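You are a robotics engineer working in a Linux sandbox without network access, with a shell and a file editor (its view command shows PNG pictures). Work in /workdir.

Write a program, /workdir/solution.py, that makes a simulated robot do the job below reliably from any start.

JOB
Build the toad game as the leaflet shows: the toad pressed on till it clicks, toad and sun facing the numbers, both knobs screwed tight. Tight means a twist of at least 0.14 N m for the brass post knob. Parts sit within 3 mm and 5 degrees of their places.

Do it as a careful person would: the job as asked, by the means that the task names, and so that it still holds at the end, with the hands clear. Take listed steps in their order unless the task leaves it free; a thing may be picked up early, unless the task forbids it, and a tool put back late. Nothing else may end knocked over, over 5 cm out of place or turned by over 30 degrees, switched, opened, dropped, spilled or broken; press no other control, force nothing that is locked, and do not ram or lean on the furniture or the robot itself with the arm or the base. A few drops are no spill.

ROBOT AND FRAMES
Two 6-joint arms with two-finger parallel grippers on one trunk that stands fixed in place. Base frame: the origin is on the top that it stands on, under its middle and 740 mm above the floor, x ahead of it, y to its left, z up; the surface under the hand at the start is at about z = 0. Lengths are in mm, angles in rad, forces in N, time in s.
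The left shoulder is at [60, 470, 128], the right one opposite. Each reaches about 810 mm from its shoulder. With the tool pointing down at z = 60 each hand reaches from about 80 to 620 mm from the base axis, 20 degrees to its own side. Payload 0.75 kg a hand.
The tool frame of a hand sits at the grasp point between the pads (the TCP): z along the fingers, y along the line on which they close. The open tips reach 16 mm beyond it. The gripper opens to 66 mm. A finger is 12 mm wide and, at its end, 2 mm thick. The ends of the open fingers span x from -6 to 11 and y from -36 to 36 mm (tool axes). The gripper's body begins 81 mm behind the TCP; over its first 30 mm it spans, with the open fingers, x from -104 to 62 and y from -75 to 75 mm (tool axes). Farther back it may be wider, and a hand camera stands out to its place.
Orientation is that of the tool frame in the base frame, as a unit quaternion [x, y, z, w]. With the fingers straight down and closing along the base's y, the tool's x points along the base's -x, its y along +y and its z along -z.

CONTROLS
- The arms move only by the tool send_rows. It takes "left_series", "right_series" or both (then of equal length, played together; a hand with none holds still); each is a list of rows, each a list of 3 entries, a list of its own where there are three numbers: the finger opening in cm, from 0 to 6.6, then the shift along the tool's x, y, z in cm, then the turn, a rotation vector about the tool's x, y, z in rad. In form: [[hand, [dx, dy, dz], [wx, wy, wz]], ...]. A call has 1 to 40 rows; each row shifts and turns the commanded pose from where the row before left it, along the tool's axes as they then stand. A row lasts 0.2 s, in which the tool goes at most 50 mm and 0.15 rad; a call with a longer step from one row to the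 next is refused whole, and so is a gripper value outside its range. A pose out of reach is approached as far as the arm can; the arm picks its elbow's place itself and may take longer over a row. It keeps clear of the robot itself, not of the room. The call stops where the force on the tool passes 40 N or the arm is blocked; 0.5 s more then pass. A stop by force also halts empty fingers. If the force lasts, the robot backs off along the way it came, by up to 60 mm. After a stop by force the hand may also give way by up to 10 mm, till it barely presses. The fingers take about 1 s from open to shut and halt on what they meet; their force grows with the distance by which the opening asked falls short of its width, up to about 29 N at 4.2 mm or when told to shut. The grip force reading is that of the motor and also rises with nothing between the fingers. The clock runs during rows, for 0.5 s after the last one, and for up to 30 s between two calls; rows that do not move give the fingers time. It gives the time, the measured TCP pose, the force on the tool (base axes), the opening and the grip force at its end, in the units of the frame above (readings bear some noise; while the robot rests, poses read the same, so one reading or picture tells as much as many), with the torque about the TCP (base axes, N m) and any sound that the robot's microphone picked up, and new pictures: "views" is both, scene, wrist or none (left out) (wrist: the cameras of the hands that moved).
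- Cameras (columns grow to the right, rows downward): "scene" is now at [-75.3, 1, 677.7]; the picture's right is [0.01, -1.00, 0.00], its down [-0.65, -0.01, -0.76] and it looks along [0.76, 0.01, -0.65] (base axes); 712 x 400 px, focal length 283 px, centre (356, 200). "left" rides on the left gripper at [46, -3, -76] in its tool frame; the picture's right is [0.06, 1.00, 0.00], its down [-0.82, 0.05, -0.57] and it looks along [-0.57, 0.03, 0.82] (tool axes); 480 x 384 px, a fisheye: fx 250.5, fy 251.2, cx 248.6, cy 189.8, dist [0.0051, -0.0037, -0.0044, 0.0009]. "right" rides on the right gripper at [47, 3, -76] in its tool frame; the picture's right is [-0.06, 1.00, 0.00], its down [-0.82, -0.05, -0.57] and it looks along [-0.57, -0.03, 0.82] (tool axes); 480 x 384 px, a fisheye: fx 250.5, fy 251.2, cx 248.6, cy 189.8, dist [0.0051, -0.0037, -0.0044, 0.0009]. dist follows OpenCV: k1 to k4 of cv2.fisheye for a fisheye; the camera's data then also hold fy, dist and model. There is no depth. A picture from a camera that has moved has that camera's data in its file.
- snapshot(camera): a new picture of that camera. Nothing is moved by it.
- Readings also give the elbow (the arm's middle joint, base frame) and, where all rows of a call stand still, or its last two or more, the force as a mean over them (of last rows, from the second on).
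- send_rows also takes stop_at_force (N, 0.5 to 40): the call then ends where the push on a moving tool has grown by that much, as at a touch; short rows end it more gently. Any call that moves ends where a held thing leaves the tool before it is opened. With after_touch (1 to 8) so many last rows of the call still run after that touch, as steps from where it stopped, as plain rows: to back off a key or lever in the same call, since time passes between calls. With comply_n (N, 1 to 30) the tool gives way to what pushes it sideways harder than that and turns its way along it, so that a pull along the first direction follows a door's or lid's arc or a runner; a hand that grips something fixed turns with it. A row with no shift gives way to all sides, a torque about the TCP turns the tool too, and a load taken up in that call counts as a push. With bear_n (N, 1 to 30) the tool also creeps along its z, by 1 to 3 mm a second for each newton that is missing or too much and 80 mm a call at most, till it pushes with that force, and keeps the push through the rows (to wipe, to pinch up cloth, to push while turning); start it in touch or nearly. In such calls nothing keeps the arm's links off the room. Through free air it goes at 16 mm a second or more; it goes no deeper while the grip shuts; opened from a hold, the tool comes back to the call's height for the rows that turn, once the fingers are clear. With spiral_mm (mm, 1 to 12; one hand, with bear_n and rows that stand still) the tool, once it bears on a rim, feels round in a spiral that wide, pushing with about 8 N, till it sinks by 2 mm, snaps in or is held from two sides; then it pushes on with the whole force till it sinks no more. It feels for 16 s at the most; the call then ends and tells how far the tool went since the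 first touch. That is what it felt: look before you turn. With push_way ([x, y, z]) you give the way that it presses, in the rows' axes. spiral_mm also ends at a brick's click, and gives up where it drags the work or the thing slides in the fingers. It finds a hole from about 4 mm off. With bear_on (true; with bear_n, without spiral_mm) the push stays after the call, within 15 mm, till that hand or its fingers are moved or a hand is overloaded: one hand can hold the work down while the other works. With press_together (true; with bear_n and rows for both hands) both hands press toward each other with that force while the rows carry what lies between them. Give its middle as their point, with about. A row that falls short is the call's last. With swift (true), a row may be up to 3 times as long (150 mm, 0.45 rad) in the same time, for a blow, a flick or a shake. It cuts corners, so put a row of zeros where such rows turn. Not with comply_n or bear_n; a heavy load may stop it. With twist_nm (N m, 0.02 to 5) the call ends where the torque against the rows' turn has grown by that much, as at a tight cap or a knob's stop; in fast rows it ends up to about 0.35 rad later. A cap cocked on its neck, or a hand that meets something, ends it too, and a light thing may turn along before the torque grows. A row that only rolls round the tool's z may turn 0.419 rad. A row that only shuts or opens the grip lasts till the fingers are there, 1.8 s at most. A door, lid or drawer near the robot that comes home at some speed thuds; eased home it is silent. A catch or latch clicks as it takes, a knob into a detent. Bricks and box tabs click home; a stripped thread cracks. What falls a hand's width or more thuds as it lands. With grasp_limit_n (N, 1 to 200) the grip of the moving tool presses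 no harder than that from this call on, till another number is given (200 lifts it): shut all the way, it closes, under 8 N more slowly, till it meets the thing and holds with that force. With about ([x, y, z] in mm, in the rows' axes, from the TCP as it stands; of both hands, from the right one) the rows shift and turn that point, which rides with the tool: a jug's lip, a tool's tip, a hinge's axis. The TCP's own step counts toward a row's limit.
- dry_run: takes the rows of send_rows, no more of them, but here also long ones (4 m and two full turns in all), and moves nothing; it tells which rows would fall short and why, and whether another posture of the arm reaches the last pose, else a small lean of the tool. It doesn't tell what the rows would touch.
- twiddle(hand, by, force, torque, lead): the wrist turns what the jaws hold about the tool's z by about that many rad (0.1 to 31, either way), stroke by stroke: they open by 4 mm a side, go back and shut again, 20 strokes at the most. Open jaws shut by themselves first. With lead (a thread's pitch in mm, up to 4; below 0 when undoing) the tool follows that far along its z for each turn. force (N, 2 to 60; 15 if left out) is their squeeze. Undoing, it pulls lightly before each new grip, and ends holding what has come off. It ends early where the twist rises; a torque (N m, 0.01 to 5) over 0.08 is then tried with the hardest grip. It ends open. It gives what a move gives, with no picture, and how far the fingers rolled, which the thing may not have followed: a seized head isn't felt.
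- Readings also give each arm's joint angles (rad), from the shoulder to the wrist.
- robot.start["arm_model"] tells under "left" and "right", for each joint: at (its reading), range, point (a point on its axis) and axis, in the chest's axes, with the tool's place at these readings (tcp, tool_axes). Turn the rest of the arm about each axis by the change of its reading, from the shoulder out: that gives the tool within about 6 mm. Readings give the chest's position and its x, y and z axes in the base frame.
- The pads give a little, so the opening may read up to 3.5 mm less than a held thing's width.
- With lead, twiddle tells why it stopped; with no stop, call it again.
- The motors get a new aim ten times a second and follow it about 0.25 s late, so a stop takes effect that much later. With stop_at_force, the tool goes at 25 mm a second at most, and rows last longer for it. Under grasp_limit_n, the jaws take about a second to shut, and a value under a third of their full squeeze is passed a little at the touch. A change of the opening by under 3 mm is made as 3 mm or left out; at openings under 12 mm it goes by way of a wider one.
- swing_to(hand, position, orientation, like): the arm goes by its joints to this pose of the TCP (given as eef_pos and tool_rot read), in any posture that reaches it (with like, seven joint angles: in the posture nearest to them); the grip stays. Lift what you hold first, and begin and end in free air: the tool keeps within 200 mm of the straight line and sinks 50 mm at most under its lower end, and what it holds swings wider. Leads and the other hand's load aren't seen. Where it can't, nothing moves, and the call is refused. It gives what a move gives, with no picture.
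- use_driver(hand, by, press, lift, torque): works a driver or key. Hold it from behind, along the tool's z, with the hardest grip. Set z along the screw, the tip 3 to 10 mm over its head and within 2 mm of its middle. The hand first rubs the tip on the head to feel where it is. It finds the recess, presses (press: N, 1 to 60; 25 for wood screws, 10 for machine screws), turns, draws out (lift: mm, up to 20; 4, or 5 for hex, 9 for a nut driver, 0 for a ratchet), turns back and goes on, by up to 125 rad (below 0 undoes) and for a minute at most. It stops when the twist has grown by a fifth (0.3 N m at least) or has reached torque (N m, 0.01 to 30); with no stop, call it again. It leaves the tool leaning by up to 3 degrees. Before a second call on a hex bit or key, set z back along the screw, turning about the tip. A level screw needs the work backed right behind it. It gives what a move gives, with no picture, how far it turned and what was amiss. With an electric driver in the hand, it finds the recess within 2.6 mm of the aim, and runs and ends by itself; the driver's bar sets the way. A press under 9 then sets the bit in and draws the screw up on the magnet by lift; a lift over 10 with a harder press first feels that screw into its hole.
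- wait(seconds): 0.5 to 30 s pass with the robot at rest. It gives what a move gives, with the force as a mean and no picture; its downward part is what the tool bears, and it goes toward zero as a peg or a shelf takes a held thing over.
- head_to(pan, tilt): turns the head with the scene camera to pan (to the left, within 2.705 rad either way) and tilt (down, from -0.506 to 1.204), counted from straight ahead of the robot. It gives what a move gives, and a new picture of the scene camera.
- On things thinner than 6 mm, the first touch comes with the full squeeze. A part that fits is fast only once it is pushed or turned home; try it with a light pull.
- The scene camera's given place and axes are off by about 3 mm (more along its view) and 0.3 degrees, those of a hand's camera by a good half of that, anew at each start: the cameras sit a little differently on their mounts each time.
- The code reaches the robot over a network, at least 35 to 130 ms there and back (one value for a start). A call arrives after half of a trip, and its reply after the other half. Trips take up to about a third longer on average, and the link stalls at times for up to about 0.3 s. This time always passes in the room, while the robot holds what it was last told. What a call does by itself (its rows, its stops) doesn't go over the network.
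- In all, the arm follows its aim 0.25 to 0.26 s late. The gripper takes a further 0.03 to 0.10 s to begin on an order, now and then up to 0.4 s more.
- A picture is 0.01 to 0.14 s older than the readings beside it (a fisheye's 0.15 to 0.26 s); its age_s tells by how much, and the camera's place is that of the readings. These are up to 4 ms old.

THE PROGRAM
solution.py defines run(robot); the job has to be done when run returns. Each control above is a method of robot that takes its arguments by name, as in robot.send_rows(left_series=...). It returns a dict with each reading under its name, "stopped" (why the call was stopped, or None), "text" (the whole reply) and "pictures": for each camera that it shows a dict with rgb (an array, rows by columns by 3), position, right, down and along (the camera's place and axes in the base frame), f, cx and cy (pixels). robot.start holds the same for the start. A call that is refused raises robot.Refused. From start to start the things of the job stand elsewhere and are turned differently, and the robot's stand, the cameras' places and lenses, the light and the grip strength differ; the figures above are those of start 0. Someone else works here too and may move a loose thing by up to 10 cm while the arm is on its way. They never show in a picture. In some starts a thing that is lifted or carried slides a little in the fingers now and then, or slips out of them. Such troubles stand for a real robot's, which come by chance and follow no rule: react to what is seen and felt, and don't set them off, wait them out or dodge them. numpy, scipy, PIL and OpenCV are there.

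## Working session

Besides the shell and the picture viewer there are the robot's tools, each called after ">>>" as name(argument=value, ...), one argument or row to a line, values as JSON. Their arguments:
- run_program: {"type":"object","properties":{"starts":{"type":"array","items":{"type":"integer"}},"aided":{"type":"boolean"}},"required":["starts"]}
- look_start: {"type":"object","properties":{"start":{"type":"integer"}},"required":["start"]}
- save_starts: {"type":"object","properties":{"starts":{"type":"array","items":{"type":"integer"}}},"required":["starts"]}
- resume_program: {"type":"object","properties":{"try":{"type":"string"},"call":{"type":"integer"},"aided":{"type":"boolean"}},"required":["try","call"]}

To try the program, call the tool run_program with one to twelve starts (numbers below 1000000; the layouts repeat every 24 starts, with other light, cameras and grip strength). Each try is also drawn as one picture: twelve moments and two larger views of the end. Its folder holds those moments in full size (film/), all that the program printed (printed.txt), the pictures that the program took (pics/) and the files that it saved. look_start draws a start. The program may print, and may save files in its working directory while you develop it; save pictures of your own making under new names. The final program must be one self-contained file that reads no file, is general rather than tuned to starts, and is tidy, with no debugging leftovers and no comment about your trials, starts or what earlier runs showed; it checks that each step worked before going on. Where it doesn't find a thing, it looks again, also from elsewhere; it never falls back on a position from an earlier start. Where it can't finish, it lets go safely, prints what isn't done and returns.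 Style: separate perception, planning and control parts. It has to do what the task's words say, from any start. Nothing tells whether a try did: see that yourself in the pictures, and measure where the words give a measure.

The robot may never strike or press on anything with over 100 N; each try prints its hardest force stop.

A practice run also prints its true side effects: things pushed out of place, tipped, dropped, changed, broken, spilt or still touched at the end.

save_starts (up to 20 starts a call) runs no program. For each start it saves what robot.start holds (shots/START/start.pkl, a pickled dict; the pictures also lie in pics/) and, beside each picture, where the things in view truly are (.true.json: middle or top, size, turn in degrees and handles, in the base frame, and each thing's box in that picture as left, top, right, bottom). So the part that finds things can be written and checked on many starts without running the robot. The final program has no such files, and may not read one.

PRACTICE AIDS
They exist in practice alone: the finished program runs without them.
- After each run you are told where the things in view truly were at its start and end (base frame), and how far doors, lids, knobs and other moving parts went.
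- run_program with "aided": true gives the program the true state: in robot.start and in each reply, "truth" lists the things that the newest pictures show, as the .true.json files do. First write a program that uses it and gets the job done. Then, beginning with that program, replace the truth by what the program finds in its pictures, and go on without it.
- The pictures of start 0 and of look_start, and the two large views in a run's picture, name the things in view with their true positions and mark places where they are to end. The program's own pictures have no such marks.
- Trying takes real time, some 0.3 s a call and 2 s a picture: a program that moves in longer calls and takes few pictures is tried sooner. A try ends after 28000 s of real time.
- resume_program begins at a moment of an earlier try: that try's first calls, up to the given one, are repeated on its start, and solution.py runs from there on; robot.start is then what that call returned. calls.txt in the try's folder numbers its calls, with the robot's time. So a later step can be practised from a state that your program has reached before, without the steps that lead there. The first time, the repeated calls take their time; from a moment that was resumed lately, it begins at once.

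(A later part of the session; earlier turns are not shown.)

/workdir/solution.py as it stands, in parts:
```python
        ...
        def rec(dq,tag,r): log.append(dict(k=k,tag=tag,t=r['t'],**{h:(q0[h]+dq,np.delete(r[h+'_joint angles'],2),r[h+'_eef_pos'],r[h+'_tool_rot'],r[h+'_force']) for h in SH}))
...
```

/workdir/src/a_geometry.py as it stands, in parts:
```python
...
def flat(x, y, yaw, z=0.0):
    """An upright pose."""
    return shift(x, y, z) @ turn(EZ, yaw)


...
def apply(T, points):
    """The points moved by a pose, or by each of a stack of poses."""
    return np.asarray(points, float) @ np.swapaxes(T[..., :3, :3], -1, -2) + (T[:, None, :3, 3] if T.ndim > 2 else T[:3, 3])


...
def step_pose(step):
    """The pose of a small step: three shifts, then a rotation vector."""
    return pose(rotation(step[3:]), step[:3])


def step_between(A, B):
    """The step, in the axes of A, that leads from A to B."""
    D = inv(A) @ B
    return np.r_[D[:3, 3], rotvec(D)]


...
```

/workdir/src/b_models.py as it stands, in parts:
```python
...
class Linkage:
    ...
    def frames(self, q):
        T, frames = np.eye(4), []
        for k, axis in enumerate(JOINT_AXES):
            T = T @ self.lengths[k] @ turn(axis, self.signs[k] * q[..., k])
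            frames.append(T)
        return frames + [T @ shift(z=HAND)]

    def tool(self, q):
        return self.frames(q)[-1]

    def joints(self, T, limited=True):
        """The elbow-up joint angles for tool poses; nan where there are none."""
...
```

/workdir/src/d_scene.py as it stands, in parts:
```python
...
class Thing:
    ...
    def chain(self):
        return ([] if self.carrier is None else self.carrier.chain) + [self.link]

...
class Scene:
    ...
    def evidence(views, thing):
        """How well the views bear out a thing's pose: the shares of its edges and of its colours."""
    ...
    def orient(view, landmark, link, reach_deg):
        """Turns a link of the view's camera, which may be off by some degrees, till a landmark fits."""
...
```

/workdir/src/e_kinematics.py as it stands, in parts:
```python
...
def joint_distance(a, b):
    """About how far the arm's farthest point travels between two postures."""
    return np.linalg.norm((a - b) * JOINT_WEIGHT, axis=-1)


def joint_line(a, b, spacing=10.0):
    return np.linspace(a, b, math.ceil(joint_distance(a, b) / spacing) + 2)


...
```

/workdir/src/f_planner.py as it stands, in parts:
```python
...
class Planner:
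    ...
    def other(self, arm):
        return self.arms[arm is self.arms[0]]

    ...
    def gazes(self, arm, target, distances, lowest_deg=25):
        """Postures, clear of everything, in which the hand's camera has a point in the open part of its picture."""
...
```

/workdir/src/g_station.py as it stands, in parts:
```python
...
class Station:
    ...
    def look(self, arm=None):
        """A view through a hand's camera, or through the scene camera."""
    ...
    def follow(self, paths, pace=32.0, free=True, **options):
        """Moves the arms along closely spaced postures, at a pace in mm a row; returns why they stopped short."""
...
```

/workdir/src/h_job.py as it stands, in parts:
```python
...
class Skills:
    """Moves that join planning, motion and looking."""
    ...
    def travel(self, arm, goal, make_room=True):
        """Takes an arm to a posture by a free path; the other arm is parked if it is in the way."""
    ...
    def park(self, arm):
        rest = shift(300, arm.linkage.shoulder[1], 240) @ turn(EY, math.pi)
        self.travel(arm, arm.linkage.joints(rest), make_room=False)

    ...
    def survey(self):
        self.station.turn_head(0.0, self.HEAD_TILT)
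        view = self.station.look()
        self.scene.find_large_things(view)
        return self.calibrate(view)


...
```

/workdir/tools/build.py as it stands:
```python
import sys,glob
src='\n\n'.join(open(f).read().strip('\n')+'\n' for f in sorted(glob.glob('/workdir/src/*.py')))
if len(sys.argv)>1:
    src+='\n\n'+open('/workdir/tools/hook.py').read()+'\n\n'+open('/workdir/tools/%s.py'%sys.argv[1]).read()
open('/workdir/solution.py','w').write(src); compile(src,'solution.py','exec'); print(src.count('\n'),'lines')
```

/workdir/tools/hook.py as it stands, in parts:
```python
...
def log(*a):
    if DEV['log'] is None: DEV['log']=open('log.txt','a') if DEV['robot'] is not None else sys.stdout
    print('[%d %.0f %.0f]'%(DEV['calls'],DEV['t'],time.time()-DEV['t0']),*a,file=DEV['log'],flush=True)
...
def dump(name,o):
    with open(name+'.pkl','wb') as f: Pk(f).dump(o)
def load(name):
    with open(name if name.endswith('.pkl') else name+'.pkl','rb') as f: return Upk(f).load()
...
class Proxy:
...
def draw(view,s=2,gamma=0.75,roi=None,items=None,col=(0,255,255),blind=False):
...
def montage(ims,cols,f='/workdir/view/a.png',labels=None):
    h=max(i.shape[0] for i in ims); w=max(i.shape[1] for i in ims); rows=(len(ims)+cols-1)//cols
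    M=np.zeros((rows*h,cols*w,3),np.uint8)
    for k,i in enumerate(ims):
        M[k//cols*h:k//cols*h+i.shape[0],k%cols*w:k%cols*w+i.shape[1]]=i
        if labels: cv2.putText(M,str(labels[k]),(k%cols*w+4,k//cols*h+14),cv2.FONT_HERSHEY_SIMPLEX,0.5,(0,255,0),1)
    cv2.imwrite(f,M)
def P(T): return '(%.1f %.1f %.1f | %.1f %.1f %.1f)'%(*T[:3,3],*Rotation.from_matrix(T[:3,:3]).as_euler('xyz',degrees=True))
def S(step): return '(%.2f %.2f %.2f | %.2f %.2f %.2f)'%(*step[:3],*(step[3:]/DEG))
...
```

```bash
    def __init__(s,n): s.start=pickle.load(open(f'/workdir/shots/{n}/start.pkl','rb'))
    def snapshot(s,camera): return s.start
E
cat > tools/t8.py <<'E'
exec(open('/workdir/tools/mv.py').read())
for s in range(int(sys.argv[1]),int(sys.argv[2])):
    t0=time.time(); J=Skills(Fake(s)); v=J.station.look(); lay=layout(s); out=[]
    try: J.scene.find_large_things(v)
    except Trouble as e: out.append(str(e))
    for th in J.scene.things[:5]:
        T=min([o[1] for o in lay if o[0]==th.kind],key=lambda T:norm(T[:3,3]-th.T[:3,3])); d=th.T[:3,3]-T[:3,3]
        out.append('%s %.0f,%.0f,%.0f (%.2f %.2f)'%(th.kind[:7],d[0],d[1],wrap(yaw_of(th.T)-yaw_of(T))/DEG,*J.scene.evidence([v],th)))
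    print(s,' | '.join(out),round(time.time()-t0,1),flush=True)
    if s==0:
        t0=time.time(); a=J.arms[0]; q=J.planner.viewpoint(a,J.scene.all('cabinet'),(260,330),tries=12); print(q,P(a.linkage.tool(q)),time.time()-t0); print(J.planner.path(a,q),time.time()-t0)
E
python3 tools/t8.py 0 24
```

```text
0 cabinet 4,-4,0 (0.93 0.83) | deck 3,-4,0 (0.91 0.95) | deck tr 4,-2,1 (0.95 1.00) | leaflet 4,-4,0 (0.89 1.00) | board t 1,-5,0 (0.94 1.00) 3.4
[ 0.71  0.5   1.    0.08  1.22 -1.09] (489.8 84.2 204.9 | 160.0 14.9 74.9) 0.1795341968536377
[array([ 0.91,  0.33,  0.97, -0.  ,  1.85,  0.9 ]), array([ 0.71,  0.5 ,  1.  ,  0.08,  1.22, -1.09])] 0.1865980625152588
1 cabinet -3,3,-0 (0.93 0.88) | deck -5,2,-0 (0.91 0.96) | deck tr -5,3,0 (0.96 1.00) | leaflet -5,2,-0 (0.88 1.00) | board t -5,3,0 (0.96 1.00) 3.0
2 cabinet -4,-2,-1 (0.94 0.89) | deck -6,-2,-0 (0.92 0.96) | deck tr -5,-1,-0 (0.95 1.00) | leaflet -4,-2,0 (0.91 1.00) | board t -5,-2,0 (0.93 1.00) 3.2
3 cabinet 1,-4,0 (0.93 0.82) | deck -0,-6,0 (0.92 0.93) | deck tr 0,-5,-0 (0.92 1.00) | leaflet -2,-3,0 (0.88 1.00) | board t -2,-3,-0 (0.91 1.00) 3.1
4 cabinet -2,4,-1 (0.89 0.87) | deck -7,5,-0 (0.86 0.90) | deck tr -6,6,-1 (0.92 1.00) | leaflet -3,6,-1 (0.87 1.00) | board t -1,6,-0 (0.92 1.00) 3.1
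5 cabinet 7,-1,0 (0.89 0.75) | deck 6,-5,0 (0.88 0.94) | deck tr 7,-4,-0 (0.90 1.00) | leaflet 3,-2,0 (0.80 1.00) | board t 5,-0,-0 (0.92 1.00) 3.3
6 cabinet -1,-2,-0 (0.91 0.79) | deck -3,-1,0 (0.85 0.95) | deck tr -2,-1,0 (0.90 1.00) | leaflet -1,-2,-0 (0.83 1.00) | board t -2,-2,-0 (0.90 1.00) 3.3
7 cabinet 4,-2,0 (0.92 0.88) | deck 4,-4,0 (0.93 0.96) | deck tr 5,-2,0 (0.97 1.00) | leaflet 3,-3,-0 (0.92 1.00) | board t 1,-3,0 (0.95 1.00) 3.2
8 cabinet 2,-3,1 (0.90 0.82) | deck 1,-3,0 (0.88 0.96) | deck tr 2,-2,0 (0.94 1.00) | leaflet -0,-4,-0 (0.90 1.00) | board t -1,-4,0 (0.91 1.00) 3.3
9 cabinet 4,6,0 (0.94 0.81) | deck 2,5,0 (0.91 0.96) | deck tr 3,6,0 (0.94 1.00) | leaflet 3,4,1 (0.87 1.00) | board t 1,4,-0 (0.93 1.00) 3.2
10 cabinet -3,-4,0 (0.91 0.78) | deck -4,-3,0 (0.87 0.94) | deck tr -4,-1,0 (0.91 1.00) | leaflet -1,-5,-0 (0.91 1.00) | board t -4,-6,-0 (0.92 1.00) 3.3
11 cabinet -1,5,-0 (0.94 0.75) | deck -3,5,-0 (0.92 0.95) | deck tr -2,6,-0 (0.96 1.00) | leaflet -3,3,0 (0.91 1.00) | board t -3,5,0 (0.94 1.00) 3.2
12 cabinet 6,-4,-1 (0.90 0.80) | deck 4,-2,-0 (0.88 0.96) | deck tr 6,-1,0 (0.92 1.00) | leaflet 6,-3,-0 (0.85 1.00) | board t 5,-3,0 (0.90 1.00) 3.3
13 cabinet -3,-3,0 (0.96 0.84) | deck -2,-3,-0 (0.89 0.93) | deck tr -1,-1,1 (0.95 1.00) | leaflet -2,-4,0 (0.91 1.00) | board t -7,-5,0 (0.93 1.00) 3.3
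14 cabinet 2,2,0 (0.92 0.90) | deck -0,2,-0 (0.89 0.96) | deck tr 0,4,0 (0.93 1.00) | leaflet 2,3,-0 (0.90 1.00) | board t 2,0,0 (0.92 1.00) 3.1
15 cabinet 5,4,0 (0.91 0.84) | deck 3,1,0 (0.89 0.97) | deck tr 3,1,-1 (0.94 1.00) | leaflet 1,3,0 (0.86 1.00) | board t 5,6,0 (0.92 1.00) 3.1
16 cabinet 7,2,-0 (0.91 0.88) | deck 6,1,0 (0.87 0.96) | deck tr 7,2,-0 (0.91 1.00) | leaflet 5,0,-0 (0.83 1.00) | board t 4,2,1 (0.90 1.00) 3.2
17 cabinet 7,4,-0 (0.90 0.89) | deck 4,4,0 (0.88 0.95) | deck tr 5,3,0 (0.94 1.00) | leaflet 3,4,0 (0.86 1.00) | board t 4,6,1 (0.91 1.00) 3.1
18 cabinet 5,6,-0 (0.90 0.80) | deck 2,5,-0 (0.90 0.96) | deck tr 2,6,-0 (0.92 1.00) | leaflet 3,7,-1 (0.89 1.00) | board t 5,7,-0 (0.92 1.00) 3.1
19 cabinet 8,-3,-0 (0.92 0.91) | deck 4,-7,-0 (0.94 0.96) | deck tr 4,-6,-0 (0.91 1.00) | leaflet -0,-5,0 (0.89 1.00) | board t 5,-0,-0 (0.95 1.00) 3.1
20 cabinet 5,-0,-1 (0.93 0.90) | deck 2,-1,-0 (0.92 0.96) | deck tr 3,-1,-0 (0.95 1.00) | leaflet 5,1,-0 (0.87 1.00) | board t 3,0,-0 (0.94 1.00) 2.9
21 cabinet -7,1,-0 (0.94 0.88) | deck -9,2,0 (0.93 0.95) | deck tr -7,2,0 (0.93 1.00) | leaflet -7,0,0 (0.90 1.00) | board t -9,0,1 (0.92 1.00) 3.3
22 cabinet -0,4,-0 (0.90 0.79) | deck -1,6,-0 (0.87 0.92) | deck tr 0,8,-0 (0.92 1.00) | leaflet 1,5,0 (0.83 1.00) | board t -1,3,-0 (0.91 1.00) 3.2
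23 cabinet -2,2,1 (0.94 0.81) | deck -2,4,0 (0.94 0.96) | deck tr -1,5,0 (0.95 1.00) | leaflet -1,1,0 (0.91 1.00) | board t -3,2,0 (0.94 1.00) 3.1
```

```bash
cd /workdir; python3 tools/build.py x_survey
```

```text
1518 lines
```

>>> run_program(
  starts=[0,4],
  aided=true,
)

```text
start 0: the program ran to its end; ended at 74 s after 24 calls; force stops 0; side effects: none; picture: runs/010_start0/film.png
truly, at the start (base frame, mm): toad game cabinet middle [525.0, 2.0, 59.0], turned 90.0 degrees; cream sun board middle [357.0, 319.0, 58.0], turned 83.0 degrees; red side board middle [402.0, 314.0, 32.0], turned 83.0 degrees; red side board middle [448.0, 309.0, 32.0], turned 83.0 degrees; pale divider middle [494.0, 303.0, 28.0], turned 83.0 degrees; pale divider middle [539.0, 298.0, 28.0], turned 83.0 degrees; green deck middle [433.0, -282.0, 40.0], turned 89.0 degrees; yellow paddle wheel middle [578.0, -283.0, 16.0], turned 89.0 degrees; chrome bridge middle [585.0, 232.0, 23.0], turned 83.0 degrees; chrome bridge middle [627.0, 351.0, 22.0], turned -53.0 degrees; brass toad middle [582.0, -202.0, 34.0], turned 89.0 degrees; brass post knob middle [498.0, -455.0, 9.0], turned 142.0 degrees; brass post knob middle [621.0, -445.0, 9.0], turned -131.0 degrees; toad game leaflet middle [171.0, 116.0, 133.0], turned 94.0 degrees; grey parts tray middle [483.0, -283.0, 12.0], turned 89.0 degrees; grey parts tray middle [478.0, 305.0, 10.0], turned 83.0 degrees
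truly, at the end (base frame, mm): toad game cabinet middle [525.0, 2.0, 59.0], turned 90.0 degrees; cream sun board middle [357.0, 319.0, 58.0], turned 83.0 degrees; red side board middle [402.0, 314.0, 32.0], turned 83.0 degrees; red side board middle [448.0, 309.0, 32.0], turned 83.0 degrees; pale divider middle [494.0, 303.0, 28.0], turned 83.0 degrees; pale divider middle [539.0, 298.0, 28.0], turned 83.0 degrees; green deck middle [433.0, -282.0, 40.0], turned 89.0 degrees; yellow paddle wheel middle [578.0, -283.0, 16.0], turned 89.0 degrees; chrome bridge middle [585.0, 232.0, 23.0], turned 83.0 degrees; chrome bridge middle [627.0, 351.0, 22.0], turned -53.0 degrees; brass toad middle [582.0, -202.0, 34.0], turned 89.0 degrees; brass post knob middle [498.0, -455.0, 9.0], turned 142.0 degrees; brass post knob middle [621.0, -445.0, 9.0], turned -131.0 degrees; grey parts tray middle [478.0, 305.0, 10.0], turned 83.0 degrees; grey parts tray middle [483.0, -283.0, 12.0], turned 89.0 degrees; toad game leaflet middle [171.0, 116.0, 133.0], turned 94.0 degrees

start 4: the program ran to its end; ended at 92 s after 26 calls; force stops 0; side effects: none; picture: runs/010_start4/film.png
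truly, at the start (base frame, mm): toad game cabinet middle [577.0, 58.0, 59.0], turned -85.0 degrees; cream sun board middle [398.0, 355.0, 58.0], turned 90.0 degrees; red side board middle [444.0, 355.0, 32.0], turned 90.0 degrees; red side board middle [490.0, 355.0, 32.0], turned 90.0 degrees; pale divider middle [536.0, 355.0, 28.0], turned 90.0 degrees; pale divider middle [582.0, 355.0, 28.0], turned 90.0 degrees; green deck middle [470.0, -245.0, 40.0], turned 90.0 degrees; yellow paddle wheel middle [616.0, -283.0, 16.0], turned -71.0 degrees; chrome bridge middle [635.0, 295.0, 23.0], turned 90.0 degrees; chrome bridge middle [716.0, 344.0, 7.0], turned 75.0 degrees; brass toad middle [619.0, -163.0, 34.0], turned 90.0 degrees; brass post knob middle [590.0, -345.0, 14.0], turned 90.0 degrees; brass post knob middle [539.0, -396.0, 9.0], turned -7.0 degrees; toad game leaflet middle [195.0, 38.0, 133.0], turned 79.0 degrees; grey parts tray middle [520.0, -245.0, 12.0], turned 90.0 degrees; grey parts tray middle [520.0, 355.0, 10.0], turned 90.0 degrees
truly, at the end (base frame, mm): toad game cabinet middle [577.0, 58.0, 59.0], turned -85.0 degrees; cream sun board middle [398.0, 355.0, 58.0], turned 90.0 degrees; red side board middle [444.0, 355.0, 32.0], turned 90.0 degrees; red side board middle [490.0, 355.0, 32.0], turned 90.0 degrees; pale divider middle [536.0, 355.0, 28.0], turned 90.0 degrees; pale divider middle [582.0, 355.0, 28.0], turned 90.0 degrees; green deck middle [470.0, -245.0, 40.0], turned 90.0 degrees; yellow paddle wheel middle [616.0, -283.0, 16.0], turned -71.0 degrees; chrome bridge middle [635.0, 295.0, 23.0], turned 90.0 degrees; chrome bridge middle [716.0, 344.0, 7.0], turned 75.0 degrees; brass toad middle [619.0, -163.0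, 34.0], turned 90.0 degrees; brass post knob middle [590.0, -345.0, 14.0], turned 90.0 degrees; brass post knob middle [539.0, -396.0, 9.0], turned -7.0 degrees; grey parts tray middle [520.0, 355.0, 10.0], turned 90.0 degrees; grey parts tray middle [520.0, -245.0, 12.0], turned 90.0 degrees; toad game leaflet middle [195.0, 38.0, 133.0], turned 79.0 degrees
```

```bash
cd /workdir; cat runs/010_start0/log.txt | cut -c1-200; grep -v follow runs/010_start4/log.txt | head -48| cut -c1-200
```

```text
[2 1 4] locate cabinet [0.94 0.84] (528.3 -1.8 -0.0 | -0.0 0.0 90.1)
[2 1 5] locate deck [0.91 0.96] (435.6 -285.1 23.0 | 0.0 0.0 89.6)
[2 1 5] locate deck tray [0.96 1.  ] (486.6 -284.7 -0.0 | 0.0 -0.0 90.0)
[2 1 5] locate leaflet [0.89 1.  ] (174.2 111.8 -0.0 | 0.0 -0.0 94.3)
[2 1 6] locate full board tray [0.96 0.73] (478.5 299.8 -0.0 | 0.0 0.0 83.4)
[4 8 12] follow left None miss [-0.3   2.17 -3.55  1.32 -3.07  2.22] (-0.39 -1.19 0.13 | 0.26 -0.02 -0.13)
[5 8 14] orient cabinet 0.85 (-3.02 -1.27 7.15 | -0.85 -1.09 -1.45)
[7 19 25] follow left None miss [-1.96  2.37  9.14  4.23 -0.67 -4.45] (-3.16 -0.55 4.08 | 0.05 -0.67 0.24)
[8 19 27] orient cabinet 0.87 (0.97 2.74 0.03 | -0.09 0.05 -0.59)
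[9 24 33] follow left None miss [-0.17 -4.37 -3.58  3.18  3.97 -8.53] (-0.30 2.28 -2.25 | -0.17 -0.07 0.18)
[10 24 34] orient cabinet 0.79 (-0.80 0.29 0.38 | 0.31 -0.36 0.11)
[12 38 48] follow left None miss [ -2.2   -2.26  -0.64   2.36  -0.1  -12.51] (1.17 0.47 -0.90 | -0.07 0.28 0.69)
[13 38 49] orient board tray 0.72 (-6.09 1.25 -6.77 | 0.48 0.73 0.98)
[15 42 54] follow right None miss [-0.34 -2.25  1.03 -2.79  5.69  2.26] (0.71 -0.86 -0.93 | 0.26 0.14 0.05)
[16 42 56] orient cabinet 0.87 (-1.34 2.85 3.15 | 0.60 0.79 -3.34)
[18 55 70] follow right None miss [ -3.19  -5.09   1.33 -20.53 -10.95  15.87] (0.39 0.21 -1.04 | 0.27 0.42 -0.09)
[19 55 72] orient cabinet 0.86 (-3.63 -0.74 -0.01 | 0.37 -0.35 0.32)
[20 62 80] follow right None miss [ -0.13   2.6   -3.57  -4.42   2.83 -11.36] (0.37 0.80 0.40 | -0.23 -0.05 -0.79)
[21 62 82] orient cabinet 0.84 (-9.73 -7.59 5.01 | 0.57 -2.15 -0.96)
[23 74 94] follow right None miss [ 0.56 -8.89  1.22  7.1  -2.12  4.09] (-0.54 -0.20 -1.68 | -0.02 0.43 0.72)
[24 74 95] orient deck 0.88 (-2.39 -0.87 2.31 | 0.80 -0.02 -0.93)
[24 74 96] left offsets [-0.29 -0.61  0.86 -0.73 -0.03  1.46] mount (0.36 0.32 -0.24 | -0.19 0.01 -0.01) lags [[ 1.75 31.   15.23  7.91  5.57 -4.72]
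 [-4.06  5.95  1.46 -2.36 -3.5  -6.66]]
[24 74 96] right offsets [ 0.28  0.52 -0.81 -0.08  0.95 -3.02] mount (0.72 -1.03 0.70 | -0.12 0.01 -0.02) lags [[ 2.77 25.01 15.73  1.75  2.87  4.95]
 [-4.32  6.17  0.27 -7.81 -3.14 -1.46]]
[24 74 96] drift (-0.08 -0.84 -0.70 | -0.17 0.03 -0.04)
[24 74 96] drift (2.03 0.14 0.73 | 0.04 -0.58 -0.02)
[24 74 96] drift (-0.38 0.26 1.41 | -0.00 -0.49 -0.01)
[24 74 96] drift (-1.71 0.90 -1.89 | 0.09 -0.11 0.03)
[24 74 96] drift (2.37 0.08 -0.76 | 0.01 -0.63 -0.37)
[24 74 96] drift (-1.40 0.64 1.17 | 0.41 -0.07 0.49)
[24 74 96] drift (0.16 -0.77 0.89 | -0.47 -0.09 0.11)
[24 74 96] drift (-0.63 0.94 0.18 | 0.22 -0.05 -0.31)
[24 74 96] cabinet (525.9 7.9 0.0 | -0.0 0.0 90.3)
[24 74 96] deck (432.5 -277.0 23.0 | 0.0 0.0 89.8)
[24 74 96] deck tray (483.0 -278.0 -0.0 | 0.0 0.0 90.0)
[24 74 96] leaflet (174.2 111.8 -0.0 | 0.0 -0.0 94.3)
[24 74 96] board tray (473.8 309.2 -0.0 | 0.0 0.0 83.7)
[24 74 96] sun board (352.4 324.3 5.0 | 0.0 0.0 83.8)
[24 74 96] side board (398.1 318.8 5.0 | 0.0 0.0 83.8)
[24 74 96] side board (443.8 313.1 5.0 | 0.0 0.0 83.9)
[24 74 96] divider (489.9 307.7 5.0 | 0.0 0.0 83.7)
[24 74 96] divider (532.3 306.7 5.0 | 0.0 0.0 85.9)
[24 74 96] head (-5.45 3.41 -5.77 | 0.03 -0.23 -0.16)
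[24 74 96] taken
[2 1 4] locate cabinet [0.89 0.87] (575.5 59.4 0.0 | 0.0 0.0 -85.8)
[2 1 5] locate deck [0.86 0.92] (463.2 -242.2 23.0 | 0.0 -0.0 89.8)
[2 1 5] locate deck tray [0.93 1.  ] (514.2 -241.7 -0.0 | 0.0 -0.0 89.7)
[2 1 5] locate leaflet [0.88 1.  ] (191.1 41.4 0.0 | 0.0 -0.0 78.3)
[2 1 6] locate full board tray [0.94 0.72] (519.2 357.9 0.0 | -0.0 -0.0 89.5)
[5 11 17] orient cabinet 0.79 (6.81 -9.32 4.00 | 2.04 -3.29 -7.53)
[8 23 30] orient cabinet 0.81 (0.85 3.26 2.48 | -1.62 -1.14 0.33)
[10 30 38] orient cabinet 0.79 (1.56 -0.53 0.88 | -0.77 0.07 -0.20)
[13 41 51] orient board tray 0.73 (9.10 -0.21 -3.66 | -0.07 -0.68 -0.09)
[16 45 58] orient cabinet 0.83 (6.72 1.90 0.73 | 0.92 -2.66 -1.15)
[19 59 73] orient cabinet 0.85 (1.57 -5.16 -1.06 | 1.01 -0.34 0.34)
[23 80 95] orient cabinet 0.84 (7.29 5.45 -5.01 | -1.74 2.40 0.88)
[26 92 109] orient deck 0.87 (2.41 -4.31 -3.06 | -0.58 0.56 -0.30)
[26 92 109] left offsets [-4.36 -2.69 -0.05  5.84 -0.41  1.65] mount (1.98 0.60 0.13 | 0.00 -0.09 -0.10) lags [[ 3.34 32.   14.62  5.34  2.8   2.44]
 [ 2.13  6.04 -0.73 -7.63  1.47 -3.13]]
[26 92 109] right offsets [ 0.75 -0.54  1.46 -4.02 -0.52  0.42] mount (-0.69 -1.94 0.20 | -0.10 0.01 0.02) lags [[ 6.66 27.05 15.65 10.2   6.93 -0.31]
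 [-1.43  7.99 -0.1  -0.76 -7.26 -2.41]]
[26 92 109] drift (2.82 2.83 -2.88 | 0.94 -0.49 -0.75)
[26 92 109] drift (-2.32 -1.44 2.20 | -0.01 0.11 0.79)
[26 92 109] drift (0.10 0.32 0.29 | 0.58 0.39 0.22)
[26 92 109] drift (-1.06 0.75 0.17 | -0.51 0.01 -0.30)
[26 92 109] drift (1.30 -2.05 -0.19 | -0.62 -0.46 -0.22)
[26 92 109] drift (-0.21 1.17 -0.24 | 0.22 -0.52 0.47)
[26 92 109] drift (0.60 0.76 1.09 | 0.05 0.12 0.07)
[26 92 109] drift (0.17 -0.64 0.94 | 0.19 -0.03 -0.31)
[26 92 109] cabinet (576.7 63.0 0.0 | 0.0 0.0 -84.8)
[26 92 109] deck (467.3 -241.0 23.0 | 0.0 -0.0 90.1)
[26 92 109] deck tray (518.0 -240.1 -0.0 | 0.0 0.0 90.2)
[26 92 109] leaflet (191.1 41.4 0.0 | 0.0 -0.0 78.3)
[26 92 109] board tray (514.4 362.5 -0.0 | 0.0 -0.0 90.3)
[26 92 109] sun board (392.5 360.9 5.0 | 0.0 -0.0 90.4)
[26 92 109] side board (435.6 358.4 5.0 | 0.0 -0.0 92.2)
[26 92 109] side board (484.7 361.9 5.0 | 0.0 -0.0 90.5)
[26 92 109] divider (531.5 362.5 5.0 | 0.0 -0.0 90.2)
[26 92 109] divider (577.0 362.6 5.0 | 0.0 -0.0 90.3)
[26 92 109] head (1.03 0.61 -2.59 | 0.08 -0.21 -0.65)
[26 92 109] taken
```

```bash
cd /workdir; cat > tools/x_err.py <<'E'
def run(robot):
    robot=Proxy(robot); J=Skills(robot); views=J.survey(); rec=[]; rng=np.random.default_rng(1); cab=J.scene.one('cabinet')
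    def shot(arm,tag,orient=True):
        v=J.station.look(arm); ql=J.scene.orient(v,cab,arm.drift,4) if orient else 1
        fit([(v,cab)],{arm.drift:(15,4)}); rec.append(dict(side=arm.side,tag=tag,view=v,read=arm.read,ways=arm.ways.copy(),q=ql,T=v.T,force=arm.force,cmd=arm.linkage.joints(arm.commanded,False)))
    for arm in J.arms:
        J.park(J.planner.other(arm))
        Q=J.planner.gazes(arm,cab.middle,(190,240,300),40); Q=Q[np.abs(Q[:,3])<1.2]; left=list(Q[:16])
        while left:
            k=int(np.argmin([joint_distance(q,arm.posture) for q in left])); q=left.pop(k)
            try: J.travel(arm,q)
            except Trouble as e: log(e); continue
            shot(arm,'far')
            if len(left)%8==4:
                for i in range(7):
                    J.station.follow({arm:joint_line(arm.posture,q+rng.choice([-1,1],6)*rng.uniform(.004,.02,6))}); shot(arm,'near%d'%len(left),False)
    dump('err',(J,views,rec))
E
python3 tools/build.py x_err
```

```text
1524 lines
```

>>> run_program(
  starts=[11,5],
  aided=true,
)

```text
start 11: the program ran to its end; ended at 232 s after 145 calls; force stops 0; side effects: none; picture: runs/011_start11/film.png
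truly, at the start (base frame, mm): toad game cabinet middle [434.0, 6.0, 59.0], turned 91.0 degrees; cream sun board middle [348.0, 305.0, 58.0], turned 90.0 degrees; red side board middle [394.0, 305.0, 32.0], turned 90.0 degrees; red side board middle [440.0, 305.0, 32.0], turned 90.0 degrees; pale divider middle [486.0, 305.0, 28.0], turned 90.0 degrees; pale divider middle [532.0, 305.0, 28.0], turned 90.0 degrees; green deck middle [429.0, -280.0, 40.0], turned 89.0 degrees; yellow paddle wheel middle [596.0, -449.0, 11.0], turned 43.0 degrees; chrome bridge middle [585.0, 245.0, 23.0], turned 90.0 degrees; chrome bridge middle [635.0, 278.0, 18.0], turned 105.0 degrees; brass toad middle [579.0, -201.0, 34.0], turned 89.0 degrees; brass post knob middle [505.0, -447.0, 9.0], turned 88.0 degrees; brass post knob middle [589.0, -309.0, 14.0], turned -49.0 degrees; toad game leaflet middle [174.0, 124.0, 133.0], turned 92.0 degrees; grey parts tray middle [479.0, -281.0, 12.0], turned 89.0 degrees; grey parts tray middle [470.0, 305.0, 10.0], turned 90.0 degrees
truly, at the end (base frame, mm): toad game cabinet middle [434.0, 6.0, 59.0], turned 91.0 degrees; cream sun board middle [348.0, 305.0, 58.0], turned 90.0 degrees; red side board middle [394.0, 305.0, 32.0], turned 90.0 degrees; red side board middle [440.0, 305.0, 32.0], turned 90.0 degrees; pale divider middle [486.0, 305.0, 28.0], turned 90.0 degrees; pale divider middle [532.0, 305.0, 28.0], turned 90.0 degrees; green deck middle [429.0, -280.0, 40.0], turned 89.0 degrees; yellow paddle wheel middle [596.0, -449.0, 11.0], turned 43.0 degrees; chrome bridge middle [585.0, 245.0, 23.0], turned 90.0 degrees; chrome bridge middle [635.0, 278.0, 18.0], turned 105.0 degrees; brass toad middle [579.0, -201.0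, 34.0], turned 89.0 degrees; brass post knob middle [505.0, -447.0, 9.0], turned 88.0 degrees; brass post knob middle [589.0, -309.0, 14.0], turned -49.0 degrees; grey parts tray middle [479.0, -281.0, 12.0], turned 89.0 degrees; grey parts tray middle [470.0, 305.0, 10.0], turned 90.0 degrees; toad game leaflet middle [174.0, 124.0, 133.0], turned 92.0 degrees

start 5: the program ran to its end; ended at 239 s after 145 calls; force stops 0; side effects: none; picture: runs/011_start5/film.png
truly, at the start (base frame, mm): toad game cabinet middle [453.0, 65.0, 59.0], turned 93.0 degrees; cream sun board middle [398.0, 355.0, 58.0], turned 90.0 degrees; red side board middle [444.0, 355.0, 32.0], turned 90.0 degrees; red side board middle [490.0, 355.0, 32.0], turned 90.0 degrees; pale divider middle [536.0, 355.0, 28.0], turned 90.0 degrees; pale divider middle [582.0, 355.0, 28.0], turned 90.0 degrees; green deck middle [447.0, -244.0, 40.0], turned 90.0 degrees; yellow paddle wheel middle [582.0, -292.0, 16.0], turned -94.0 degrees; chrome bridge middle [635.0, 295.0, 23.0], turned 90.0 degrees; chrome bridge middle [678.0, 381.0, 22.0], turned 144.0 degrees; brass toad middle [596.0, -162.0, 34.0], turned 90.0 degrees; brass post knob middle [638.0, -403.0, 9.0], turned 88.0 degrees; brass post knob middle [498.0, -403.0, 9.0], turned 123.0 degrees; toad game leaflet middle [211.0, 11.0, 133.0], turned 92.0 degrees; grey parts tray middle [520.0, 355.0, 10.0], turned 90.0 degrees; grey parts tray middle [497.0, -244.0, 12.0], turned 90.0 degrees
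truly, at the end (base frame, mm): toad game cabinet middle [453.0, 65.0, 59.0], turned 93.0 degrees; cream sun board middle [398.0, 355.0, 58.0], turned 90.0 degrees; red side board middle [444.0, 355.0, 32.0], turned 90.0 degrees; red side board middle [490.0, 355.0, 32.0], turned 90.0 degrees; pale divider middle [536.0, 355.0, 28.0], turned 90.0 degrees; pale divider middle [582.0, 355.0, 28.0], turned 90.0 degrees; green deck middle [447.0, -244.0, 40.0], turned 90.0 degrees; yellow paddle wheel middle [582.0, -292.0, 16.0], turned -94.0 degrees; chrome bridge middle [635.0, 295.0, 23.0], turned 90.0 degrees; chrome bridge middle [678.0, 381.0, 22.0], turned 144.0 degrees; brass toad middle [596.0, -162.0, 34.0], turned 90.0 degrees; brass post knob middle [638.0, -403.0, 9.0], turned 88.0 degrees; brass post knob middle [498.0, -403.0, 9.0], turned 123.0 degrees; toad game leaflet middle [211.0, 11.0, 133.0], turned 92.0 degrees; grey parts tray middle [497.0, -244.0, 12.0], turned 90.0 degrees; grey parts tray middle [520.0, 355.0, 10.0], turned 90.0 degrees
```

```bash
cd /workdir; cat > tools/t9.py <<'E'
exec(open('/workdir/tools/mv.py').read())
from scipy.optimize import least_squares
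def grav(K,q):
    f=K.frames(q); ms=[(1,(30,0,170),1.0),(2,(0,0,150),0.9),(6,(0,0,-120),0.9)]; tau=np.zeros(6)
    for j in range(6):
        ax=f[j][:3,:3]@JOINT_AXES[j]*K.signs[j]
        for k,c,m in ms:
            if k>=j: tau[j]+=np.cross(apply(f[k],np.array(c,float))-f[j][:3,3],[0,0,-9.8*m])@ax/1000
    return tau
FE={'off':lambda K,r:np.eye(6),'grav':lambda K,r:np.diag(grav(K,r['read']))[:,1:5],'ways':lambda K,r:np.diag(r['ways']),
    'sg':lambda K,r:np.diag(np.tanh(grav(K,r['read'])/0.05))[:,3:5],'lin':lambda K,r:np.diag(r['read']),'sin':lambda K,r:np.diag(np.sin(r['read'])),'cos':lambda K,r:np.diag(np.cos(r['read'])),
    'sin2':lambda K,r:np.diag(np.sin(2*r['read'])),'cos2':lambda K,r:np.diag(np.cos(2*r['read'])),'lag':lambda K,r:np.diag(r['read']-r['cmd'])*100}
for run in ('011_start11','011_start5'):
  J,views,rec=load(f'runs/{run}/err'); print(run,P(J.scene.one('cabinet').T))
  for arm in J.arms:
    R=[r for r in rec if r['side']==arm.side and r['q']>0.6]; K=arm.linkage
    W=[np.linalg.cholesky(np.linalg.inv(r['view'].chain[-2].covariance+np.diag([.1]*3+[.03*DEG]*3)**2)).T for r in R]
    for names in (['off'],['off','grav'],['off','ways'],['off','grav','ways'],['off','grav','sg'],['off','grav','lin'],['off','grav','sin','cos'],['off','grav','ways','sin','cos']):
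        F=[np.hstack([FE[n](K,r) for n in names]) for r in R]; n=F[0].shape[1]
        def res(x,raw=False):
            C=flat(x[0],x[1],x[2]*DEG); M=arm.nominal_mount@step_pose(x[3:9]*np.r_[1,1,1,DEG,DEG,DEG])
            e=np.array([step_between(K.tool(r['read']+f@x[9:]*DEG),C@r['T']@inv(M)) for r,f in zip(R,F)])
            if raw: return e
            return np.r_[np.concatenate([w@a for w,a in zip(W,e)]),x[:3]/[8,8,1],x[3:9]/[1.5,1.5,1.5,.2,.2,.2],x[9:]/3]
        o=least_squares(res,np.zeros(9+n),loss='soft_l1'); e=res(o.x,True); sc=np.r_[1,1,1,1/DEG,1/DEG,1/DEG]
        print(arm.side,len(R),names,'cost %.0f'%o.cost,'rms',np.sqrt((e**2).mean(0))*sc)
        if len(names) in(1,3,5): print('      C',o.x[:3],'M',o.x[3:9],'p',o.x[9:])
        if names==['off']:
            for tag in ('near12','near4'):
                a=e[[r['tag']==tag for r in R]]; print('      near std',a.std(0)*sc)
            print('      fit sd',np.sqrt(np.mean([np.diag(r['view'].chain[-2].covariance) for r in R],0))*sc)
E
python3 tools/t9.py
```

```text
011_start11 (433.4 3.2 0.0 | -0.0 -0.0 90.6)
left 21 ['off'] cost 2677 rms [13.81 11.06 10.51  3.54  2.91  1.56]
      C [-11.75 -66.36   3.94] M [  5.6  -23.93   3.89  -3.17   0.25  -3.11] p [ 1.61 -0.37 -0.03  3.08 -3.16 -0.79]
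      near std [1.67 4.21 1.96 1.26 0.87 0.28]
      near std [1.98 1.58 1.18 0.25 0.48 0.21]
      fit sd [0.44 0.45 0.21 0.13 0.13 0.07]
left 21 ['off', 'grav'] cost 2479 rms [12.78 13.16  9.75  4.39  2.37  1.54]
left 21 ['off', 'ways'] cost 2653 rms [13.16 10.93 10.62  3.53  2.91  1.51]
left 21 ['off', 'grav', 'ways'] cost 2459 rms [12.62 12.97  9.68  4.38  2.42  1.48]
      C [-21.61 -37.87   2.88] M [  7.3  -17.54  -5.39  -3.21  -0.03  -1.8 ] p [ 0.74 -9.84  6.47  3.99 -3.78 -2.98  0.78 -0.19 -0.26 -4.47  0.07 -0.07 -0.04  0.15 -0.04  0.32]
left 21 ['off', 'grav', 'sg'] cost 2257 rms [10.15 10.92 10.42  3.95  2.51  1.66]
      C [-15.5  -42.09   2.92] M [  2.47 -15.38  -5.67  -3.92  -0.11  -3.55] p [ 1.1  -5.55  2.19  4.22 -2.95 -3.93  0.51  0.23  8.01 -8.1  -3.95 -0.11]
left 21 ['off', 'grav', 'lin'] cost 1975 rms [ 9.82 10.25  6.54  3.26  2.76  2.1 ]
      C [-22.95 -35.15   1.1 ] M [  5.14 -20.89  -3.66  -3.41  -0.82   0.02] p [ -1.21  43.29  -9.98   3.    11.33  -1.55  -7.44   4.46   2.84 -18.38   3.31  37.61  -5.28   2.74  -8.58   0.53]
left 21 ['off', 'grav', 'sin', 'cos'] cost 1556 rms [8.57 8.27 5.78 2.64 2.69 1.36]
left 21 ['off', 'grav', 'ways', 'sin', 'cos'] cost 1517 rms [8.58 8.18 5.73 2.54 2.78 1.34]
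      C [ -2.1  -25.95   0.46] M [ -1.16 -14.13 -12.72  -3.04  -0.05   0.16] p [  4.38  45.8   20.63  11.68 -16.1   -2.98  -5.69  -4.67  10.02 -13.17  -0.05  -0.07   0.03   0.     0.14   0.03  -4.81  23.91  -6.8    3.49  12.43   2.41  -1.78  -7.47   5.7   -8.3   18.2   -1.47]
right 30 ['off'] cost 434 rms [0.88 0.73 0.68 0.15 0.26 0.22]
      C [ 3.61 -2.19  0.4 ] M [-1.14  1.37  2.72  0.17  0.14  0.1 ] p [ 0.17  0.48 -0.28 -1.15 -0.2   0.37]
      near std [0.83 0.78 0.57 0.09 0.12 0.12]
      near std [0.71 0.75 0.93 0.04 0.19 0.17]
      fit sd [0.32 0.26 0.13 0.07 0.09 0.06]
right 30 ['off', 'grav'] cost 414 rms [0.87 0.73 0.68 0.15 0.23 0.23]
right 30 ['off', 'ways'] cost 340 rms [0.78 0.7  0.59 0.13 0.21 0.18]
right 30 ['off', 'grav', 'ways'] cost 334 rms [0.76 0.69 0.59 0.14 0.2  0.19]
      C [ 3.63 -1.77  0.4 ] M [-1.13  1.2   2.94  0.21  0.12  0.1 ] p [ 0.2   0.51 -1.27 -1.18 -0.25  0.39 -0.    0.22 -0.    0.24 -0.06 -0.03 -0.03 -0.11 -0.04 -0.04]
right 30 ['off', 'grav', 'sg'] cost 412 rms [0.88 0.73 0.68 0.15 0.23 0.24]
      C [ 3.61 -1.62  0.4 ] M [-1.14  1.13  2.86  0.16  0.14  0.1 ] p [ 0.22  0.5  -2.51 -1.17 -0.23  0.43  0.    0.52  0.22  0.09 -0.05 -0.01]
right 30 ['off', 'grav', 'lin'] cost 390 rms [0.87 0.72 0.65 0.14 0.22 0.19]
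      C [ 3.21 -1.1   0.39] M [-1.06  0.04  4.53  0.14  0.15  0.12] p [ 0.02 -0.22 -2.83 -1.23 -0.07  0.55  0.07  0.51 -1.33  0.15  0.33 -0.01  0.25 -0.92  0.03  0.02]
right 30 ['off', 'grav', 'sin', 'cos'] cost 383 rms [0.9  0.7  0.66 0.15 0.21 0.19]
right 30 ['off', 'grav', 'ways', 'sin', 'cos'] cost 296 rms [0.76 0.65 0.55 0.15 0.17 0.14]
      C [ 3.44 -1.98  0.34] M [-1.17 -0.15  5.35  0.19  0.17  0.13] p [ 0.47 -1.49 -0.59 -1.95  0.25  0.51  0.34  0.1  -0.69  0.85 -0.07 -0.04 -0.04 -0.11 -0.03 -0.08  0.08 -1.7   0.09 -0.53 -0.17  0.03 -0.54 -0.54 -0.44  0.8  -0.53  0.14]
011_start5 (452.4 62.3 0.0 | -0.0 0.0 -86.1)
left 30 ['off'] cost 193 rms [0.64 0.55 0.71 0.12 0.15 0.15]
      C [ 1.53  5.33 -0.25] M [-0.26  0.32 -1.    0.08 -0.    0.02] p [-1.14 -0.01  0.19  1.96  0.55 -3.12]
      near std [0.34 0.18 0.4  0.06 0.03 0.03]
      near std [0.54 0.44 0.4  0.06 0.1  0.19]
      fit sd [0.48 0.45 0.22 0.11 0.12 0.07]
left 30 ['off', 'grav'] cost 183 rms [0.67 0.54 0.68 0.11 0.15 0.16]
left 30 ['off', 'ways'] cost 160 rms [0.57 0.5  0.64 0.12 0.15 0.15]
left 30 ['off', 'grav', 'ways'] cost 154 rms [0.61 0.5  0.64 0.11 0.16 0.15]
      C [ 1.76  5.18 -0.28] M [-0.28  0.14 -0.76  0.06  0.02  0.02] p [-1.12  0.04 -1.17  1.95  0.56 -3.14  0.    0.31 -0.03 -0.09 -0.   -0.03 -0.02 -0.05 -0.02 -0.04]
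left 30 ['off', 'grav', 'sg'] cost 179 rms [0.65 0.53 0.68 0.11 0.15 0.16]
      C [ 1.75  5.29 -0.27] M [-0.27  0.17 -0.76  0.08  0.    0.01] p [-1.13  0.03 -1.3   1.96  0.53 -3.15 -0.    0.35  0.2  -0.21 -0.07  0.05]
left 30 ['off', 'grav', 'lin'] cost 176 rms [0.59 0.49 0.68 0.11 0.12 0.15]
      C [ 1.32  5.76 -0.23] M [-0.27  0.15 -0.52  0.11 -0.    0.01] p [-1.27 -0.17 -0.73  1.96  0.78 -3.07 -0.    0.35 -0.44 -0.33  0.13 -0.07 -0.21 -0.31 -0.18 -0.  ]
left 30 ['off', 'grav', 'sin', 'cos'] cost 171 rms [0.57 0.48 0.65 0.1  0.13 0.15]
left 30 ['off', 'grav', 'ways', 'sin', 'cos'] cost 142 rms [0.51 0.46 0.58 0.1  0.14 0.13]
      C [ 0.91  5.5  -0.2 ] M [-0.34 -0.14 -0.28  0.07  0.01  0.02] p [-1.52 -0.41 -0.83  2.11  0.29 -2.98  0.03  0.29 -0.48 -0.2  -0.01 -0.03 -0.02 -0.05 -0.02 -0.05  0.44 -0.18  0.06 -0.4   0.25  0.01  0.17 -0.07  0.14 -0.24  0.17  0.03]
right 23 ['off'] cost 234 rms [1.38 1.14 0.68 0.25 0.35 0.17]
      C [1.72 4.51 0.18] M [-3.01 -1.   -2.98 -0.14  0.03  0.03] p [ 0.94  0.49 -0.08 -1.23 -1.98  1.22]
      near std [0.85 0.85 0.74 0.19 0.2  0.06]
      near std [0.53 0.65 0.59 0.08 0.1  0.1 ]
      fit sd [0.41 0.43 0.2  0.11 0.11 0.07]
right 23 ['off', 'grav'] cost 226 rms [1.41 1.1  0.59 0.26 0.35 0.17]
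right 23 ['off', 'ways'] cost 194 rms [1.33 1.14 0.65 0.23 0.33 0.16]
right 23 ['off', 'grav', 'ways'] cost 185 rms [1.4  1.1  0.56 0.25 0.36 0.16]
      C [1.54 3.21 0.16] M [-2.97 -0.9  -2.47 -0.04  0.01  0.04] p [ 0.82 -0.31 -0.51 -1.13 -1.86  1.09  0.05  0.19  0.3  -0.56 -0.   -0.03 -0.03 -0.08 -0.03 -0.01]
right 23 ['off', 'grav', 'sg'] cost 218 rms [1.35 1.1  0.59 0.25 0.35 0.17]
      C [0.9  4.73 0.08] M [-3.02 -0.68 -2.47  0.02  0.03  0.06] p [ 0.95 -0.13 -2.24 -1.26 -2.48  1.29  0.04  0.58 -0.16 -0.42  0.16  0.62]
right 23 ['off', 'grav', 'lin'] cost 215 rms [1.27 1.13 0.63 0.24 0.34 0.16]
      C [1.28 4.38 0.11] M [-2.69 -0.25 -3.29  0.   -0.02  0.  ] p [ 1.15 -2.34 -1.63 -1.24 -2.07  1.29  0.43  0.5   2.94 -0.09 -0.25 -2.15 -0.31  1.54  0.    0.  ]
right 23 ['off', 'grav', 'sin', 'cos'] cost 209 rms [1.27 1.07 0.63 0.25 0.33 0.16]
right 23 ['off', 'grav', 'ways', 'sin', 'cos'] cost 173 rms [1.24 1.08 0.59 0.24 0.31 0.16]
      C [0.84 3.34 0.25] M [-2.38 -0.19 -3.43  0.01 -0.05 -0.01] p [-0.78 -5.8   0.   -0.82 -4.43  1.16  0.18  0.53  1.8  -0.52 -0.   -0.03 -0.04 -0.08 -0.03 -0.01  1.07  1.73 -1.75  0.78  2.29  0.02  1.53  4.3  -0.96 -0.43  0.86 -0.09]
```

```bash
cd /workdir; cat > tools/t10.py <<'E'
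exec(open('/workdir/tools/mv.py').read())
J,views,rec=load('runs/011_start11/err')
for a in J.arms: print(a.side,a.offsets/DEG)
for v in views[1:]: print(v.picture.width,S(step_between(np.eye(4),v.chain[-2].T)),np.round(J.scene.evidence([v],J.scene.one('cabinet')),2))
print([(r['side'][0],round(r['q'],2)) for r in rec if r['tag']=='far'])
montage([draw(v,1) for v in views[1:5]]+[draw(r['view'],1) for r in rec[:2]],3)
E
python3 tools/t10.py
```

```text
left [-2.51 -1.36 -0.62 -1.39  1.05  0.29]
right [-0.04  0.43 -0.28 -1.13  0.01  0.33]
480 (-0.48 0.31 2.86 | -0.18 -0.20 0.26) [0.35 0.67]
480 (0.79 1.44 -0.06 | 0.44 -0.11 0.10) [0.38 0.78]
480 (-0.53 1.55 -3.86 | 0.16 0.00 -0.29) [0.35 0.75]
480 (-0.01 -0.65 0.60 | -0.11 0.22 -0.07) [0.66 0.94]
480 (-1.09 -0.33 0.01 | 0.11 0.66 -0.05) [0.63 0.73]
480 (-0.89 -0.86 -0.86 | -0.29 0.51 0.08) [0.46 0.73]
480 (0.36 1.26 1.15 | 0.05 -0.44 0.32) [0.67 0.9 ]
480 (0.36 0.44 -0.89 | 0.05 -0.10 -0.35) [0.8  0.95]
[('l', np.float64(0.68)), ('l', np.float64(0.86)), ('l', np.float64(0.4)), ('l', np.float64(0.44)), ('l', np.float64(0.72)), ('l', np.float64(0.75)), ('l', np.float64(0.56)), ('l', np.float64(0.48)), ('l', np.float64(0.49)), ('l', np.float64(0.59)), ('l', np.float64(0.48)), ('l', np.float64(0.56)), ('l', np.float64(0.5)), ('l', np.float64(0.68)), ('l', np.float64(0.93)), ('l', np.float64(0.9)), ('r', np.float64(0.81)), ('r', np.float64(0.83)), ('r', np.float64(0.85)), ('r', np.float64(0.88)), ('r', np.float64(0.83)), ('r', np.float64(0.83)), ('r', np.float64(0.86)), ('r', np.float64(0.83)), ('r', np.float64(0.86)), ('r', np.float64(0.82)), ('r', np.float64(0.86)), ('r', np.float64(0.89)), ('r', np.float64(0.89)), ('r', np.float64(0.84)), ('r', np.float64(0.88)), ('r', np.float64(0.83))]
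```

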